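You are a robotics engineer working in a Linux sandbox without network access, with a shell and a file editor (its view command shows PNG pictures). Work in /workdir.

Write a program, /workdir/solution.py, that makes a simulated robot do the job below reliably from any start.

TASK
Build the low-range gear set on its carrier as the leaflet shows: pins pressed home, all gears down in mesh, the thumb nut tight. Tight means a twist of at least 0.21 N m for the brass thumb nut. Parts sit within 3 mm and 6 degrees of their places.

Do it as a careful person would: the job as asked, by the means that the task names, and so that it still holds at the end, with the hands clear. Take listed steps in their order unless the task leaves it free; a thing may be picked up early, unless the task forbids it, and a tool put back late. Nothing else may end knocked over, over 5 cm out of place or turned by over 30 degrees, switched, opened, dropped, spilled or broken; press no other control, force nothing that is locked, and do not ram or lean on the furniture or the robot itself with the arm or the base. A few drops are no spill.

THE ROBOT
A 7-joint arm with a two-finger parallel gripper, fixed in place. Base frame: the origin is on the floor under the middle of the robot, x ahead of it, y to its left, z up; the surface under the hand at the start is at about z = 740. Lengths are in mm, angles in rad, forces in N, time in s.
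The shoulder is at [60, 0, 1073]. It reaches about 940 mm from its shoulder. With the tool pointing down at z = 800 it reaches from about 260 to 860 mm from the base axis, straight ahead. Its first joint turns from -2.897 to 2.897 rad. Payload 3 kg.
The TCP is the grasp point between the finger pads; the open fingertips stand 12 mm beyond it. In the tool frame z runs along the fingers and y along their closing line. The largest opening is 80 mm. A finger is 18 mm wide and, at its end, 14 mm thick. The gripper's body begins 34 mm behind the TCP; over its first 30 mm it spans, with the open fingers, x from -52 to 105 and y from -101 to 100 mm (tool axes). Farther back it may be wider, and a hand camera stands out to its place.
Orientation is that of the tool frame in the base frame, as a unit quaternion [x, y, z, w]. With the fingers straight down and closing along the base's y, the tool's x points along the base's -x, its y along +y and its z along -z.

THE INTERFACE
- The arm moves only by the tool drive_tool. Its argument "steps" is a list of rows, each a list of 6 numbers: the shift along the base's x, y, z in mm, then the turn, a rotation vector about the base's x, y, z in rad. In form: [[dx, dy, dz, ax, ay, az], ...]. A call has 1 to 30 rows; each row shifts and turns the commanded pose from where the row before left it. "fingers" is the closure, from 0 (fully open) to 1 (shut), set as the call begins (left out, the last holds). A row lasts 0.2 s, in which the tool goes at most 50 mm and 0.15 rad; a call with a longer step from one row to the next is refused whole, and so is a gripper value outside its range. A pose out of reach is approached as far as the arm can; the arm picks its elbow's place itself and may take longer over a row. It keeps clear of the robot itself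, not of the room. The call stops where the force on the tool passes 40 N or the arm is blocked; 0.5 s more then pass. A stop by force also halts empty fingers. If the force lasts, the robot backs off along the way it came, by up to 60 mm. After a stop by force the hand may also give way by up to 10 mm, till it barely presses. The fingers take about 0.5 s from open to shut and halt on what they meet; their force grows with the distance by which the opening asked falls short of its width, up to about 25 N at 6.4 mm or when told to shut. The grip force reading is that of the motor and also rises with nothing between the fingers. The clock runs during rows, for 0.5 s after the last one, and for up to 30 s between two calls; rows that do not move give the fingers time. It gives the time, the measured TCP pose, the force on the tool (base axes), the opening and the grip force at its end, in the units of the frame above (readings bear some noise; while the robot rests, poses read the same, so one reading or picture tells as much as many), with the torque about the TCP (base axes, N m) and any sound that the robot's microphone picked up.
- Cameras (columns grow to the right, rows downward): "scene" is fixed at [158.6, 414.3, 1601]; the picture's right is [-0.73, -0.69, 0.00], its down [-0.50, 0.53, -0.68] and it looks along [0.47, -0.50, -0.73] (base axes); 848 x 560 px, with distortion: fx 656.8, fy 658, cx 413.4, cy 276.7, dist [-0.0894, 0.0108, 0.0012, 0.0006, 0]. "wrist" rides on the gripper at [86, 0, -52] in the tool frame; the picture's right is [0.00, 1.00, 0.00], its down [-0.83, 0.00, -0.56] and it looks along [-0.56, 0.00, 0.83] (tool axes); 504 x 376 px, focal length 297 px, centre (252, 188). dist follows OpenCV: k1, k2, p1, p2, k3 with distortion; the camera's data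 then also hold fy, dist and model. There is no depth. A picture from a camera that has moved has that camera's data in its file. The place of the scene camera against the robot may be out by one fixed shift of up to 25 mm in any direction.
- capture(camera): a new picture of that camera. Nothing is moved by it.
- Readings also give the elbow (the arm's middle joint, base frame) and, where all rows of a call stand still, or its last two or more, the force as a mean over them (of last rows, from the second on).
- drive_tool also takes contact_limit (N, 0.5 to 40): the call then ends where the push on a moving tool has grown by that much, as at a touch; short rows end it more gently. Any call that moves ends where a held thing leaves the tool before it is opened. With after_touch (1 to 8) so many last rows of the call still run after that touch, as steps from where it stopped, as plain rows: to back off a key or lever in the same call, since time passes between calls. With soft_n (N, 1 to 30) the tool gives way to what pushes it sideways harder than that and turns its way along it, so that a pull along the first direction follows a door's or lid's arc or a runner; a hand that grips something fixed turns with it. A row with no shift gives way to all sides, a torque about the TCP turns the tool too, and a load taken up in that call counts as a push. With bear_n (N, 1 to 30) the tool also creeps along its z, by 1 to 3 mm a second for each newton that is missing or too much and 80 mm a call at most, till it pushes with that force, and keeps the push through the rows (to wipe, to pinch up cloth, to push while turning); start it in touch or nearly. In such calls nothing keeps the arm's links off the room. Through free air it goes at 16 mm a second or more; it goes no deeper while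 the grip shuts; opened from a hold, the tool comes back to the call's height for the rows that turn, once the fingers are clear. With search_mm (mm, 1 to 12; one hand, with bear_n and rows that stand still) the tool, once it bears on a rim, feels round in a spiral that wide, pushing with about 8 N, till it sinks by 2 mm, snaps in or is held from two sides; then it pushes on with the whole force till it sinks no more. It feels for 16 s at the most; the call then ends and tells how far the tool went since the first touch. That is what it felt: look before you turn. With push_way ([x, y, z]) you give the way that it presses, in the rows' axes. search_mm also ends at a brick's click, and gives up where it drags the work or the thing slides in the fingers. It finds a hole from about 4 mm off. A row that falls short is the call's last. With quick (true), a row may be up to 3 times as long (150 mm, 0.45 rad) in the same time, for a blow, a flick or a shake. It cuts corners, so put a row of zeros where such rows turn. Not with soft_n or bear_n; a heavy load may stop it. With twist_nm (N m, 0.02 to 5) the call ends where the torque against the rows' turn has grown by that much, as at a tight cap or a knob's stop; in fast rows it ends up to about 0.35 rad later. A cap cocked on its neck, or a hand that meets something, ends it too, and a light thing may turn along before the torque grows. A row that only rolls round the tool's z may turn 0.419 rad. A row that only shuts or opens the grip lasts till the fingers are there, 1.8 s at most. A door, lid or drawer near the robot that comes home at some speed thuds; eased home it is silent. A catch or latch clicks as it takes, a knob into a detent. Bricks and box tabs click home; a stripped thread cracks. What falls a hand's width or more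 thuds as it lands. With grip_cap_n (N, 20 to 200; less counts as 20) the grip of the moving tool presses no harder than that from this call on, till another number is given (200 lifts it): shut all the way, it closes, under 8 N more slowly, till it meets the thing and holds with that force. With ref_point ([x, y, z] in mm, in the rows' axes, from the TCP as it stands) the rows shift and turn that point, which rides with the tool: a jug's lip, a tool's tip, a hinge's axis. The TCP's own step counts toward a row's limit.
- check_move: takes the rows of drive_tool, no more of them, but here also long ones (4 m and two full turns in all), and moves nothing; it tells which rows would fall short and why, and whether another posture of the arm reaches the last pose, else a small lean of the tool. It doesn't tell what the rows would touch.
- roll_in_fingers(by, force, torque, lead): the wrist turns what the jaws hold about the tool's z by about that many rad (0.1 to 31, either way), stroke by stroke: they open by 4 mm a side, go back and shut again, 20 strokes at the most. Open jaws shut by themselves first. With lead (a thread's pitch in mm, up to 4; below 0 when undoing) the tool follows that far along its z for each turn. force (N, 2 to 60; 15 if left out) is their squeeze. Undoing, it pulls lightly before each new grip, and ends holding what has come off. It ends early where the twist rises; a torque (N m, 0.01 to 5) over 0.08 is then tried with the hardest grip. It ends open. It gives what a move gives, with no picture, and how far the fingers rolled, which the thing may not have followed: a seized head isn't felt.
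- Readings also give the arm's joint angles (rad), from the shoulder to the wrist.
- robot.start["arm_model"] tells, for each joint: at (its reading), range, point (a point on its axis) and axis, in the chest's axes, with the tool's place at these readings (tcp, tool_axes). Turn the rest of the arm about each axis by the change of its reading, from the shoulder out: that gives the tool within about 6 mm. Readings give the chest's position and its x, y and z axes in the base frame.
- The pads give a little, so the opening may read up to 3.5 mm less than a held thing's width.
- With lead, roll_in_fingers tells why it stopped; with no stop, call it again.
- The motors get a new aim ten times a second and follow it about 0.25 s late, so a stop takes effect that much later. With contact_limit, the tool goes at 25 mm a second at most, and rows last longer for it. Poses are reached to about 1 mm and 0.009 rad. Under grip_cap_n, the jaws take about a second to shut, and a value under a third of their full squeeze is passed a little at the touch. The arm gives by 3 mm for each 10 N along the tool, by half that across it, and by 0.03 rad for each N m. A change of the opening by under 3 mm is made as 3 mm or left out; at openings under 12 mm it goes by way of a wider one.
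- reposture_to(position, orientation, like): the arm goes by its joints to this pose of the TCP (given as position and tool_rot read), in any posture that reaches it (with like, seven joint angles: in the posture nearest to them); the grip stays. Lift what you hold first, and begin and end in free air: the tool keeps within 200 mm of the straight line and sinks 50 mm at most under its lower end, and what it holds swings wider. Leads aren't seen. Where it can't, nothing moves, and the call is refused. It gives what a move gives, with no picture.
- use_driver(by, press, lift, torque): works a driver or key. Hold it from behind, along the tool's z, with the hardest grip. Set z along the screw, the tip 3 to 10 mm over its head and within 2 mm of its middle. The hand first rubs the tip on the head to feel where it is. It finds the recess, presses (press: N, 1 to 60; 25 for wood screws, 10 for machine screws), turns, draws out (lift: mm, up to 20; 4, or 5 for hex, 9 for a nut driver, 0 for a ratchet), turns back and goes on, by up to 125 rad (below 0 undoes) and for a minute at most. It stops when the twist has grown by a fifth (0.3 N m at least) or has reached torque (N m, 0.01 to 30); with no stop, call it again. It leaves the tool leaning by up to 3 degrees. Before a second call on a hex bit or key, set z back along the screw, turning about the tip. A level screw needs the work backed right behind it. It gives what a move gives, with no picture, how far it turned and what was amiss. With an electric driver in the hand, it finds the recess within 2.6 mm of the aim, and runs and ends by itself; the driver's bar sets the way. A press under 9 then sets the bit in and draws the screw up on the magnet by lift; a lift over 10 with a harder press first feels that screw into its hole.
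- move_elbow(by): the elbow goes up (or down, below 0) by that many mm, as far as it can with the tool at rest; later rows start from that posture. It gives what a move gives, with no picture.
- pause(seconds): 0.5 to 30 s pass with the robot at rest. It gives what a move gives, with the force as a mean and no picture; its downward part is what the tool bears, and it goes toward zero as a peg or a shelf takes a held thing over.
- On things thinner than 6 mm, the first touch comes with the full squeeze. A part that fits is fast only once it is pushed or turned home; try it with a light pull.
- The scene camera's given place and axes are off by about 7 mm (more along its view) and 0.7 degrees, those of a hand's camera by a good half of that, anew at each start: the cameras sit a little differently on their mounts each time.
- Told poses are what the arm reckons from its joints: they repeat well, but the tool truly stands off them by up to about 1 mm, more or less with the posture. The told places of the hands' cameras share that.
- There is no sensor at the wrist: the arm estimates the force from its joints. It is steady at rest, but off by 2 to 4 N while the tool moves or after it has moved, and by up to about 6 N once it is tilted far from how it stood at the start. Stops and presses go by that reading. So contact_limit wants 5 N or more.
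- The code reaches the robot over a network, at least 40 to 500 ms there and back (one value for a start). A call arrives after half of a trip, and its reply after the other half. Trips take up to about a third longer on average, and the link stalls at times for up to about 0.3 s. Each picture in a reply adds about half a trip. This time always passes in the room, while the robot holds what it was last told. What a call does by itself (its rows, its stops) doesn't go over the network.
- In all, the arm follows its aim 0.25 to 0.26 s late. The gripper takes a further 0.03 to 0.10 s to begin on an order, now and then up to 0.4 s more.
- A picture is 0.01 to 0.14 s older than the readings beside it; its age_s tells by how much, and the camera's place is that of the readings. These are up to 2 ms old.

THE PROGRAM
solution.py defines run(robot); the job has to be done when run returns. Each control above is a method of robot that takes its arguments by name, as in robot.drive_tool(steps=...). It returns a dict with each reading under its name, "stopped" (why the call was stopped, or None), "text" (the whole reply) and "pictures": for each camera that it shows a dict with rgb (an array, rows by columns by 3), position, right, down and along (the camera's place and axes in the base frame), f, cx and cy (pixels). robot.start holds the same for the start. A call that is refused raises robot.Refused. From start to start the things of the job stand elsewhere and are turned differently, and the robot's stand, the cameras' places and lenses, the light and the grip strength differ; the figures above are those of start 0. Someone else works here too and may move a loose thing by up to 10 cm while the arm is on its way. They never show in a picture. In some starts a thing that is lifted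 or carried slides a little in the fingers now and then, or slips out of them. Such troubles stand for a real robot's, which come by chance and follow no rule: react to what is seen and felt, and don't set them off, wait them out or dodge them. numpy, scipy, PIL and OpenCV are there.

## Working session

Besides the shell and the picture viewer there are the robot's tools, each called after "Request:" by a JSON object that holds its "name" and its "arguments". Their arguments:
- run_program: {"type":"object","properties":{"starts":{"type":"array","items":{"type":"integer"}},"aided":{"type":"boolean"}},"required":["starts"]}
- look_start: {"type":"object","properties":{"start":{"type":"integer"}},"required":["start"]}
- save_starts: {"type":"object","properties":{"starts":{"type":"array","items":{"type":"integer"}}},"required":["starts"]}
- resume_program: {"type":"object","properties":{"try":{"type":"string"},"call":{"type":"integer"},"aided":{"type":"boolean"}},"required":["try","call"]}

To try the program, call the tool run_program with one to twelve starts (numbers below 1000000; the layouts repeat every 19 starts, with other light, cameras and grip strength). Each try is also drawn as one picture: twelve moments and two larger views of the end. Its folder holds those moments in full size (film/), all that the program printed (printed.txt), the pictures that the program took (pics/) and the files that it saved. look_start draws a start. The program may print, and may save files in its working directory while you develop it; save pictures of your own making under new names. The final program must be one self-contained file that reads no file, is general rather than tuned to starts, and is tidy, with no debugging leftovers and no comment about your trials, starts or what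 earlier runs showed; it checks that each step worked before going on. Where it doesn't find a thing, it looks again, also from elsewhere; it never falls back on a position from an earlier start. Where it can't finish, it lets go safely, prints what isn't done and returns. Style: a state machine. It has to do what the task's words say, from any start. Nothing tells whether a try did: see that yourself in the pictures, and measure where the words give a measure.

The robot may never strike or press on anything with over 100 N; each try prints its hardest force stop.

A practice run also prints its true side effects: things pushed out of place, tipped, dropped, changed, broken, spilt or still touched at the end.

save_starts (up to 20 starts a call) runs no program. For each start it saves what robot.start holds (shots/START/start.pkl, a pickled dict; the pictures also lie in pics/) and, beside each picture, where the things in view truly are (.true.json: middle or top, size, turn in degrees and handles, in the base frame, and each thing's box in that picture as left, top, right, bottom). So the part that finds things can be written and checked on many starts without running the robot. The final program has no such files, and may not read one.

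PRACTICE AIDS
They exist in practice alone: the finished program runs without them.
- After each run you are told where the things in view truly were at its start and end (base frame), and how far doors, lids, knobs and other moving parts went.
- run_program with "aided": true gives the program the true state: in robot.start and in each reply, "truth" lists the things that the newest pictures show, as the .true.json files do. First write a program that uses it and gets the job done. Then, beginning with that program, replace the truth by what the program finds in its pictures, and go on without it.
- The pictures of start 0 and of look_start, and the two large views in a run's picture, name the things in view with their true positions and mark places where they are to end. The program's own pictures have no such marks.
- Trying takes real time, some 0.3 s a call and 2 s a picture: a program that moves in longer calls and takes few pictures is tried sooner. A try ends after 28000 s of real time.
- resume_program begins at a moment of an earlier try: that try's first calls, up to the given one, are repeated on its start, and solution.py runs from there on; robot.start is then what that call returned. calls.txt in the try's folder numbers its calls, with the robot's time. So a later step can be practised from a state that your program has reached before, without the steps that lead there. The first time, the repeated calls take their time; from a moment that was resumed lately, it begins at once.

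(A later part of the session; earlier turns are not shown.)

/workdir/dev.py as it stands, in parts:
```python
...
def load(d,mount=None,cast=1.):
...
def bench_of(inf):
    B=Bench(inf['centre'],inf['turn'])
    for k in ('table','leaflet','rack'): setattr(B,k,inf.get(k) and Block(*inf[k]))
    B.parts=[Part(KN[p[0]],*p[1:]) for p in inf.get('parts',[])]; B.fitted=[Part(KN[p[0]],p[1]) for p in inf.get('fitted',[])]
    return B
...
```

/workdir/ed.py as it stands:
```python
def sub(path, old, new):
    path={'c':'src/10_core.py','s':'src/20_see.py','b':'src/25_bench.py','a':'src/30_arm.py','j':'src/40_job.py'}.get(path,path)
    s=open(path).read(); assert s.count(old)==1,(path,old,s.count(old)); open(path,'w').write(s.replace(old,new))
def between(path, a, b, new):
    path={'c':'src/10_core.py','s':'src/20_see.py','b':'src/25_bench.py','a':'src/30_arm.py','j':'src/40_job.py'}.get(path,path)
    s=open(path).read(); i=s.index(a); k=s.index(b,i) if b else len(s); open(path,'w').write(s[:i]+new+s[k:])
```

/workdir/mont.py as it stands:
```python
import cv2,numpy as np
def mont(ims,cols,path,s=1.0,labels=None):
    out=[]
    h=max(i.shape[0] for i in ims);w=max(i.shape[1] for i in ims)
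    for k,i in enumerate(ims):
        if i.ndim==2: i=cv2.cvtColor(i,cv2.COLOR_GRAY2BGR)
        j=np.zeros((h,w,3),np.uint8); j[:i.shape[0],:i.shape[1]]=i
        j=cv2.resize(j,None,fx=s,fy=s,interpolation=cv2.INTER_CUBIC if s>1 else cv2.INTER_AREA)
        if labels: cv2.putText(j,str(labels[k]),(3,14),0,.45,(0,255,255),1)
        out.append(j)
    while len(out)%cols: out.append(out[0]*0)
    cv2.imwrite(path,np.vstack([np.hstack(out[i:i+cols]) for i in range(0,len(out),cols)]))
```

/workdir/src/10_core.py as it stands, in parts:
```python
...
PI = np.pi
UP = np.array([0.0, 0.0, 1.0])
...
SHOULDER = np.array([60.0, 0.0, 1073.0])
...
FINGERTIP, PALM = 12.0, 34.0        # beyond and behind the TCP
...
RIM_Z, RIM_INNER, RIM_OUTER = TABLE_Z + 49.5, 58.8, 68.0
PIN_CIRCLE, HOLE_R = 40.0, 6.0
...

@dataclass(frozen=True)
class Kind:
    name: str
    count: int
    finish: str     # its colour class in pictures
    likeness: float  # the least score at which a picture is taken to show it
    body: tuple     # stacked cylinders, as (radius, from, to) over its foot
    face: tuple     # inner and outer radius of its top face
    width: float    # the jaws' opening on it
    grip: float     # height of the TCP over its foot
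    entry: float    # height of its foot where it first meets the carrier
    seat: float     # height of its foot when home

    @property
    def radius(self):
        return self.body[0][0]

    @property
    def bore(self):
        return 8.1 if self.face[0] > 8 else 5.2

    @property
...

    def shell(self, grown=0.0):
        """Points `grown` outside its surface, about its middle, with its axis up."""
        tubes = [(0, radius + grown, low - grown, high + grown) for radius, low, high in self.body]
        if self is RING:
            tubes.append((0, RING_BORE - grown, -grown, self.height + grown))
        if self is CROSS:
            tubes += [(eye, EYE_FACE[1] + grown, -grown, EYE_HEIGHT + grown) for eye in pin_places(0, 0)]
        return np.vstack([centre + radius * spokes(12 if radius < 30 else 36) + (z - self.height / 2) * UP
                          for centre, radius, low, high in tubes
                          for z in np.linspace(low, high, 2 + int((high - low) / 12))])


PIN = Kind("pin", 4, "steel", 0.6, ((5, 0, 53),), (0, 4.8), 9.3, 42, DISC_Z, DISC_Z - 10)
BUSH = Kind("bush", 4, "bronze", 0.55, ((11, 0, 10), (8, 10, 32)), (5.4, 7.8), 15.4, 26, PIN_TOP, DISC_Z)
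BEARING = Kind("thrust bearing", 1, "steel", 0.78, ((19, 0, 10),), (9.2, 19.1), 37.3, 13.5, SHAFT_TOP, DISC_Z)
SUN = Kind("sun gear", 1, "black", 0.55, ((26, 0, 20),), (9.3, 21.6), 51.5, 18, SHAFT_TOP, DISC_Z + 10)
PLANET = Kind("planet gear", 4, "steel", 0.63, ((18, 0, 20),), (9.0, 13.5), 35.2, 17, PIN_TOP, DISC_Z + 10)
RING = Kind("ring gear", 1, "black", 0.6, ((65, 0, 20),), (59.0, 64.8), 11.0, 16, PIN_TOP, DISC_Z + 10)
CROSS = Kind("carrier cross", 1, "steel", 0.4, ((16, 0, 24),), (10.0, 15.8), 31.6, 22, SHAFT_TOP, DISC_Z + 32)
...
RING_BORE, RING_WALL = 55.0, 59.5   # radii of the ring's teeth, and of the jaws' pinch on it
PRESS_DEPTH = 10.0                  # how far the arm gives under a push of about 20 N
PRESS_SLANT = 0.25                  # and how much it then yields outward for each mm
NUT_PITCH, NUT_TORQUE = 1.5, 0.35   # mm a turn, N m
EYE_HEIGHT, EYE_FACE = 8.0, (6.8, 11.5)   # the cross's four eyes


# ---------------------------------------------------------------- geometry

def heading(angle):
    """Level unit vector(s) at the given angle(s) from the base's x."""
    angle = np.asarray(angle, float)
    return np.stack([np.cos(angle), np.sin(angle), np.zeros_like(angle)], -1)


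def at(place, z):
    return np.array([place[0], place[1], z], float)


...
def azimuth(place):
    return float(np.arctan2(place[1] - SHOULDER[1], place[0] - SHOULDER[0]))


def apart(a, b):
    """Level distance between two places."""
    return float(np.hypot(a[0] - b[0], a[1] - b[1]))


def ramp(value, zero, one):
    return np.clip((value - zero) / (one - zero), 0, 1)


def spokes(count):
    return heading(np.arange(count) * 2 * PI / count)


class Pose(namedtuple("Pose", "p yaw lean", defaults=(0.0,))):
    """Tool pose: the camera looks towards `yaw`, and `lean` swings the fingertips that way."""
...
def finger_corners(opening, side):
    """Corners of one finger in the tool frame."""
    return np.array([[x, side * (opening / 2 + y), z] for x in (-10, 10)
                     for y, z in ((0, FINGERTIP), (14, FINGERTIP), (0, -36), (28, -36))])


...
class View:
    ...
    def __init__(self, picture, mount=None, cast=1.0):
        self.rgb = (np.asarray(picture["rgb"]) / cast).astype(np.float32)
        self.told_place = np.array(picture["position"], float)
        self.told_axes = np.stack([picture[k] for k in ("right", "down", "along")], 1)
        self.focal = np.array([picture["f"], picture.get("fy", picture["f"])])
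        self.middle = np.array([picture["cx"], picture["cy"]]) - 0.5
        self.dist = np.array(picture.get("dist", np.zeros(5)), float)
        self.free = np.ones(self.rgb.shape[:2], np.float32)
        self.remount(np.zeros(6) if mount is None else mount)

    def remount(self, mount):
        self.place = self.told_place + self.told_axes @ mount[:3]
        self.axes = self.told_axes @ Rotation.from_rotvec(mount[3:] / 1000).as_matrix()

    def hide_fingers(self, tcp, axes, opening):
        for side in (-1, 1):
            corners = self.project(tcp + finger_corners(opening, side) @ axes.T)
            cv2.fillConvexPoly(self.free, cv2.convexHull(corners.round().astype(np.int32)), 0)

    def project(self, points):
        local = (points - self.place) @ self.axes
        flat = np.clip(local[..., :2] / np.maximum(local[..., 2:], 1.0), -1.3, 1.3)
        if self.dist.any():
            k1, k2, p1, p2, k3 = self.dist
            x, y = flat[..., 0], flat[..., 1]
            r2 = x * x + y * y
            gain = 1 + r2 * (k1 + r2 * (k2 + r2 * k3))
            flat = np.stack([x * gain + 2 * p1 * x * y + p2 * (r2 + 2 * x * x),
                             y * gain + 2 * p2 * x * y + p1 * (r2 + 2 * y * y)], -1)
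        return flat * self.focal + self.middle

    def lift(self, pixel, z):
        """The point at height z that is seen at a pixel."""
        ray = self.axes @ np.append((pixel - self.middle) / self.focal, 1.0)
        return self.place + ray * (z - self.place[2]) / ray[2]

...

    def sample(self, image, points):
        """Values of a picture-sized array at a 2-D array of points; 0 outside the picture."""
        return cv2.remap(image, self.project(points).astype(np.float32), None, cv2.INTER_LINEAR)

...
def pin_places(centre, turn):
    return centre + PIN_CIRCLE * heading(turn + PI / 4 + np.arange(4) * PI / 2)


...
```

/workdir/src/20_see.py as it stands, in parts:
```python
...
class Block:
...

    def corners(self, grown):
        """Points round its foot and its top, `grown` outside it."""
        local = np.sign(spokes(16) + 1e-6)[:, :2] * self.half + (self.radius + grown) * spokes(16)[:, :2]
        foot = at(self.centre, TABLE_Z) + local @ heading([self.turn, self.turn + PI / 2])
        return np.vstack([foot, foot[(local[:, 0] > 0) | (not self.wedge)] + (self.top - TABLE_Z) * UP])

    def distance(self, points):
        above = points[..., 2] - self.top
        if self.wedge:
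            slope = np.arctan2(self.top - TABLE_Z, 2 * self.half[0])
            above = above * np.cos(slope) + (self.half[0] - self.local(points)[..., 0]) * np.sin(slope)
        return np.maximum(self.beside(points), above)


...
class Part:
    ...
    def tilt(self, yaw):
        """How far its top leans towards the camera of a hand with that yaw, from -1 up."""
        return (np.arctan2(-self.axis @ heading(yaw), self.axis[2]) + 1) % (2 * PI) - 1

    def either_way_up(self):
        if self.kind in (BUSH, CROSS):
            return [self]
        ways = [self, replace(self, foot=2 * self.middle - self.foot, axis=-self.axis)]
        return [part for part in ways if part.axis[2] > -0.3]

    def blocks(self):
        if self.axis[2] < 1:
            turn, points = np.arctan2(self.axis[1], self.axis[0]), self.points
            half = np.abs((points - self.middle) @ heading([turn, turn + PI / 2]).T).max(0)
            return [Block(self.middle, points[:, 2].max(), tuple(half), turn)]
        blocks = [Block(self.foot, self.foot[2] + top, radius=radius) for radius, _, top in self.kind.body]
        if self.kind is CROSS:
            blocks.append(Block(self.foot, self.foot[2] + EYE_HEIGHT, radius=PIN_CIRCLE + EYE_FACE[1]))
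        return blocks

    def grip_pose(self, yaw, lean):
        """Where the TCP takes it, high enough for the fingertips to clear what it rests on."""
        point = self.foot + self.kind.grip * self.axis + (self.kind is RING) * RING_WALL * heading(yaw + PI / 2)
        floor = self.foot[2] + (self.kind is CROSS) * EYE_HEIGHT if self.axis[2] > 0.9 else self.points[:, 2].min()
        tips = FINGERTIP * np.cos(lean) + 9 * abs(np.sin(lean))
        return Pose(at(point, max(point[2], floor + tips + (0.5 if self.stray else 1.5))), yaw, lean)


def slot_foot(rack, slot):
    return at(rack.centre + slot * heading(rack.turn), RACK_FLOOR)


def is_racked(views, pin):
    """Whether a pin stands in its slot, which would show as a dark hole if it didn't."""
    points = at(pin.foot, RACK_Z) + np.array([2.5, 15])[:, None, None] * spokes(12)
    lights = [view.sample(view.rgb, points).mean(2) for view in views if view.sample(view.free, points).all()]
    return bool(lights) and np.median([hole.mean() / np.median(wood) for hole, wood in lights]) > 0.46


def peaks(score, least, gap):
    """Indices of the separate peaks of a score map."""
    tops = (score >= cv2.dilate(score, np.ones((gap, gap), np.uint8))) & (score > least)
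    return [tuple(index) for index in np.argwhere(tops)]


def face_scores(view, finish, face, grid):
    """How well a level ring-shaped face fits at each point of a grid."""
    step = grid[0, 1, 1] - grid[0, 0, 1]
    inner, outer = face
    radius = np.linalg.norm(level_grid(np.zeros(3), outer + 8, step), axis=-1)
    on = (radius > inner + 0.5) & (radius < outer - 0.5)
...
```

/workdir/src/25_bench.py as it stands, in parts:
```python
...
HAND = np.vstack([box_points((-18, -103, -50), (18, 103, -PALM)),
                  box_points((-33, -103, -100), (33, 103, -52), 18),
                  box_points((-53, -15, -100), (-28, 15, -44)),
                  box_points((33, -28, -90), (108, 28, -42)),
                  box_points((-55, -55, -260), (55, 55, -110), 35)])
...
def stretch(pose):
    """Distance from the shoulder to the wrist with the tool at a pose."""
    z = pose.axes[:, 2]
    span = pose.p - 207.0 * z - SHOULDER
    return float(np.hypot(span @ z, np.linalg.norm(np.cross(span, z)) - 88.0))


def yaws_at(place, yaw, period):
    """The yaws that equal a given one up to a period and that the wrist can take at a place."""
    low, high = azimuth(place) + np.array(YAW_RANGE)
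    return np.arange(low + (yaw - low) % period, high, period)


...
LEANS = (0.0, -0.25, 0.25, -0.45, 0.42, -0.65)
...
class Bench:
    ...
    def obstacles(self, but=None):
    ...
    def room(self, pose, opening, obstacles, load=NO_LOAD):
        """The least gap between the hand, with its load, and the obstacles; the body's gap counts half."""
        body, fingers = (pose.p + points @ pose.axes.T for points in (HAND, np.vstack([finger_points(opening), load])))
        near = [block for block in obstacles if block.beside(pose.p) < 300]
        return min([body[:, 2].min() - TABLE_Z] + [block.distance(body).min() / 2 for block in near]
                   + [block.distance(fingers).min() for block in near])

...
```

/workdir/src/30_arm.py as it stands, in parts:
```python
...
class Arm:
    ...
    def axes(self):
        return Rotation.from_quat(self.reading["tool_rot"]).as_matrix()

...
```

View /workdir/v/a.png

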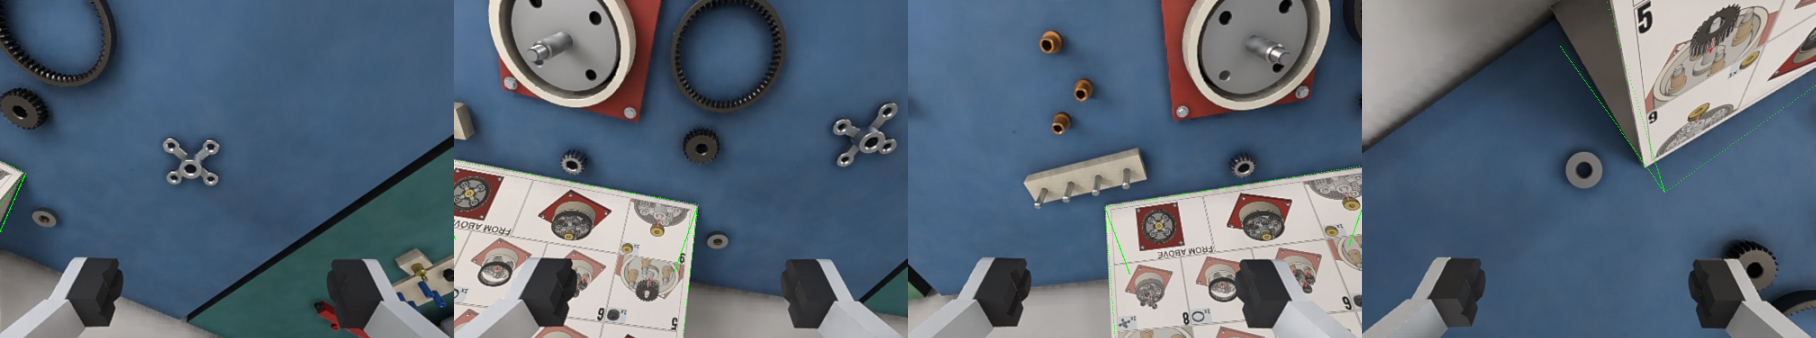

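```bash
cd /workdir && cat > t22.py <<'EOF'
from dev import *
for d,K in(('025_start3',BEARING),('025_start5',PLANET)):
    V=load('runs/'+d); v=[v for v in V if v.tag=='sight'][0]; B=bench_of(v.info)
    p=max([p for p in B.parts if p.kind is K],key=lambda p:apart(p.foot,SHOULDER)); O=B.obstacles(p); print(d,p.foot)
    for lean in(-.45,-.55,-.65,-.72,-.8,-.9):
        R=[]
        for yaw in azimuth(p.foot)+PI+np.arange(-1.2,1.2,.03):
            q=p.grip_pose(yaw,lean)
            if stretch(q)<718: R.append((min(B.room(q,K.width+9,O),2*B.leaflet.distance(q.p+HAND@q.axes.T).min()/2),yaw,stretch(q),B.leaflet.distance(q.p+HAND@q.axes.T).min(),(q.p+HAND@q.axes.T)[:,2].min()-740))
        print(lean,R and np.array(max(R)))
EOF
python3 t22.py
```

```text
025_start3 [890.62 288.69 740.  ]
-0.45 []
-0.55 []
-0.65 [-17.16   3.12 717.91 -17.16  19.45]
-0.72 [ -9.35   3.   717.65  -9.35  14.59]
-0.8 [ -2.82   2.91 717.77  -2.82   8.95]
-0.9 [  1.01   2.85 717.65   2.02   1.84]
025_start5 [819.67 410.45 740.  ]
-0.45 [  9.22   3.34 716.98  38.7   33.57]
-0.55 [  7.18   3.49 705.79  41.2   26.81]
-0.65 [  3.77   3.73 698.93  51.47  19.95]
-0.72 [  1.79   3.16 702.25  23.93  15.13]
-0.8 [  1.94   3.16 699.18  21.23   9.64]
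-0.9 [  1.46   3.37 694.55  28.51   2.83]
```

```bash
cd /workdir && cp -r src src_v2 && cat exp2.py && python3 - <<'EOF'
from ed import *
# ---- core
sub('c','PRESS_DEPTH = 10.0                  # how far the arm gives under a push of about 20 N\nPRESS_SLANT = 0.25                  # and how much it then yields outward for each mm\n','')
sub('c','NUT_PITCH, NUT_TORQUE = 1.5, 0.35   # mm a turn, N m\n','NUT_PITCH = 1.5\nNUT_PROOF, NUT_FIRM = 0.25, 0.45    # twists in N m: the least that it has to bear, the most that it is given\n')
sub('c',"EYE_HEIGHT, EYE_FACE = 8.0, (6.8, 11.5)   # the cross's four eyes\n","""EYE_HEIGHT, EYE_FACE = 8.0, (6.8, 11.5)   # the cross's four eyes

# Pushes on a pin, taken in turn: the depth by which the arm gives (about 2 N a mm), and the slant to the base.
PRESSES = ((7.5, 0.0), (8.0, 0.2), (10.0, 0.3), (12.0, 0.2))
""")
between('c','    def shell(self','\n\nPIN = Kind','''    def shell(self, grown=0.0):
        """Points `grown` outside its surface, about its middle, with its axis up."""
        tubes = [(0, radius + grown, low - grown, high + grown) for radius, low, high in self.body]
        if self is RING:
            tubes.append((0, RING_BORE - grown, -grown, self.height + grown))
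        if self is CROSS:
            tubes += [(eye, EYE_FACE[1] + grown, -grown, EYE_HEIGHT + grown) for eye in pin_places(0, 0)]
        return np.vstack([centre + radius * spokes(12 if radius < 30 else 36) + (z - self.height / 2) * UP
                          for centre, radius, low, high in tubes
                          for z in np.linspace(low, high, 2 + int((high - low) / 12))])
''')
sub('c','''        self.remount(np.zeros(6) if mount is None else mount)
''','''        self.unchanged = np.zeros_like(self.free)
        self.remount(np.zeros(6) if mount is None else mount)
''')
sub('c','''    def sample(self, image, points):''','''    def compare(self, expected, within=1.0):
        """Marks the pixels that look as expected; shade counts for less than a new colour or pattern."""
        near = np.ones((3, 3), np.uint8)
        new, old = (np.log(cv2.GaussianBlur(rgb, (0, 0), 0.9) + 25) for rgb in (self.rgb, expected))

        def beyond(now, before):
            return np.maximum(now - cv2.dilate(before, near), 0) - np.maximum(cv2.erode(before, near) - now, 0)

        light = beyond(new.mean(2), old.mean(2))
        colour = beyond(*(image[..., 0] - image[..., 2] for image in (new, old)))
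        pattern = beyond(*(image.mean(2) - cv2.GaussianBlur(image.mean(2), (0, 0), 2.5) for image in (new, old)))
        change = np.max([light / 0.1, -light / 0.45, np.abs(colour) / 0.15, np.abs(pattern) / 0.05], 0)
        changed = cv2.morphologyEx(cv2.medianBlur(ramp(change, 0.7, 1.3), 3), cv2.MORPH_CLOSE,
                                   cv2.getStructuringElement(cv2.MORPH_ELLIPSE, (13, 13)))
        self.unchanged = (1 - changed) * within * self.free

    def compare_with(self, earlier):
        """Compares the carrier with an earlier view of it from nearly the same place."""
        size = self.free.shape[::-1]
        corners = np.float32([[0, 0], [1, 0], [1, 1], [0, 1]]) * np.float32(size)
        there = earlier.project(np.array([self.lift(corner, RIM_Z) for corner in corners]))
        warp = cv2.getPerspectiveTransform(there.astype(np.float32), corners)
        rgb, free = (cv2.warpPerspective(image, warp, size) for image in (earlier.rgb, earlier.free))
        self.compare(rgb * np.median((self.rgb + 5) / (rgb + 5), (0, 1)), free)

    def cover(self, points):
        """The pixels within the outline of some points."""
        return cv2.fillConvexPoly(np.zeros_like(self.free), cv2.convexHull(self.project(points).round().astype(np.int32)), 1)

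    def sample(self, image, points):''')
between('c','    def hide_fingers','    def project','''    def hide_fingers(self, tcp, axes, opening):
        for side in (-1, 1):
            self.free *= 1 - self.cover(tcp + finger_corners(opening, side) @ axes.T)

''')
# ---- see
between('s','@dataclass\nclass Block','    def corners','''@dataclass
class Block:
    """An upright obstacle: a rectangle, widened by `radius`, less a round `hole`; a wedge rises along its x."""
    centre: np.ndarray
    top: float
    half: tuple = (0.0, 0.0)
    turn: float = 0.0
    radius: float = 0.0
    wedge: bool = False
    hole: float = -np.inf

    def local(self, points):
        return (points - self.centre) @ heading([self.turn, self.turn + PI / 2]).T

    def beside(self, points):
        """Level distance from its outline, below 0 inside."""
        over = np.abs(self.local(points)) - self.half
        out = np.linalg.norm(np.maximum(over, 0), axis=-1) + np.minimum(over.max(-1), 0)
        return np.maximum(out - self.radius, self.hole - out)

''')
between('s','    def blocks(self):','def slot_foot','''    def blocks(self):
        kind = self.kind
        if self.axis[2] < 1:
            turn, points = np.arctan2(self.axis[1], self.axis[0]), self.points
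            half = np.abs((points - self.middle) @ heading([turn, turn + PI / 2]).T).max(0)
            return [Block(self.middle, points[:, 2].max(), tuple(half), turn)]
        blocks = [Block(self.foot, self.foot[2] + top, radius=radius, hole=RING_BORE if kind is RING else -np.inf)
                  for radius, _, top in kind.body]
        if kind is CROSS:
            blocks += [Block(self.foot, self.foot[2] + EYE_HEIGHT, (PIN_CIRCLE, 0), self.turn + k * PI / 2, EYE_FACE[1])
                       for k in range(2)]
        return blocks

    def pinches(self):
        """The ways to take it between the jaws: across its axis or, if it lies, from end to end."""
        kind = self.kind
        heights = (kind.grip, 48, 34, 26) if kind is PIN and self.stray else (kind.grip,)
        for yaw in yaws_at(self.foot, np.arctan2(self.axis[1], self.axis[0]), PI / 32):
            askew = abs(self.axis @ heading(yaw + PI / 2))
            if askew < 0.32:
                yield from (Pinch(part, height, yaw, askew) for part in self.either_way_up() for height in heights)
            elif askew > 0.98 and kind in (PIN, BUSH):
                yield from (Pinch(self, kind.height / 2, yaw, askew, shift) for shift in (0, -6, 6))


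class Pinch(namedtuple("Pinch", "part height yaw askew shift", defaults=(0.0,))):
    """A place for the jaws on a part: so high over its foot, with its axis so much along their closing line."""

    @property
    def endwise(self):
        return self.askew > 0.5

    @property
    def width(self):
        kind = self.part.kind
        return kind.height if self.endwise else 2 * kind.radius if self.part.axis[2] < -0.7 else kind.width

    def pose(self, lean):
        """Where the TCP goes, high enough for the fingertips to clear what the part rests on."""
        part, kind = self.part, self.part.kind
        point = (part.foot + self.height * part.axis + self.shift * heading(self.yaw)
                 + (kind is RING) * RING_WALL * heading(self.yaw + PI / 2))
        floor = part.foot[2] + (kind is CROSS) * EYE_HEIGHT if part.axis[2] > 0.9 else part.points[:, 2].min()
        tips = FINGERTIP * np.cos(lean) + 9 * abs(np.sin(lean))
        return Pose(at(point, max(point[2], floor + tips + (0.5 if part.stray else 1.5))), self.yaw, lean)

    def parking(self, lean):
        """For a grasp at a lean: the lean at which to set the part down, and whether it then stands."""
        if self.endwise:
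            return 0.0, False
        upright = lean - self.part.tilt(self.yaw)
        least = 0.88 - np.arccos((8 - self.height) / 69)    # any further, and the gripper's plug meets the table
        slack = 0.0 if self.part.kind is PIN else 0.5       # from this much tilt, the part rocks upright
        quarters = max(np.ceil((least - slack - upright) / (PI / 2)), 0)
        return float(np.clip(upright + quarters * PI / 2, least, max(LEANS))), quarters == 0 and upright <= max(LEANS) + slack


''')
EOF
grep -n "grip_pose\|parking_lean" src/*.py
```

```text
import random as _rnd
SEQ = [PIN, BUSH, PLANET, NUT, SUN]
def HOOK(job, name, state):
    arm = job.arm
    if name == 'locate_carrier':
        job.seq = list(SEQ); job.todo.sort(key=lambda k: k is not job.seq[0]); job.dropped = False
    if name == 'survey' and not hasattr(job, 'felt'):
        job.felt = True; g = job.bench.plan_grasp(job.bench.parts[0]); _, spot = job.bench.plan_parking(g, Hold(0, 0, np.array([[0, 0, 42.]])))
        for lean in (0, .25, .42):
            job.travel(Pose(at(spot, 765), azimuth(spot), lean), 27); arm.lower(748, 5, 5); print('touch', lean, arm.tcp, arm.reading['contact_force'])
    if len(job.robot.log) > 600: return None
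    if name == 'park':
        job.robot.tag = 'x_parked'; arm.look(); t = job.robot.nearest(job.part.kind, job.part.foot)
        print('      parked', job.part.foot, t and (t['centre'], t['tilt']), 'aim', arm.aim.p, np.round(arm.aim[1:], 2).tolist(), arm.reading['joint angles'])
    if name == 'pick' and state.__name__ == 'park':
        job.robot.tag = 'x_lifted'; arm.look(); t = job.robot.nearest(job.part.kind, arm.tcp)
        print('      lifted', arm.opening, t and ((t['centre'] - arm.tcp) @ arm.axes, t['tilt']), 'model', job.hold.points.mean(0))
    if name == 'pick' and state.__name__ == 'carry':
        job.tries.clear()
        pose, spot = job.bench.plan_parking(job.grasp, job.hold)
        if job.dropped:
            job.robot.tag = 'x_again'; arm.look(); print('      RECOVERED %s tilt %d' % _inhand(job))
            job.dropped = False; job.seq.pop(0)
            if not job.seq: job.park(); return None
            job.park(); job.todo.sort(key=lambda k: k is not job.seq[0]); return job.choose
        job.dropped = True
        job.convey(Pose(at(spot, 900), pose.yaw)); arm.move(Pose(at(spot, 900), pose.yaw, -1.2), Pose(at(spot, 810), pose.yaw, -1.2))
        arm.set_opening(job.grasp.opening)
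        return job.lost
    return state
src/25_bench.py:39:def parking_lean(kind, upright):
src/25_bench.py:153:                pose = part.grip_pose(yaw, lean)
src/25_bench.py:157:                left = parking_lean(part.kind, lean - part.tilt(yaw))[0] - lean + part.tilt(yaw)
src/25_bench.py:167:        lean, _ = parking_lean(part.kind, grasp.pose.lean - part.tilt(grasp.pose.yaw))
src/40_job.py:129:        self.grasp = self.grasp._replace(pose=part.grip_pose(*self.grasp.pose[1:]))
```

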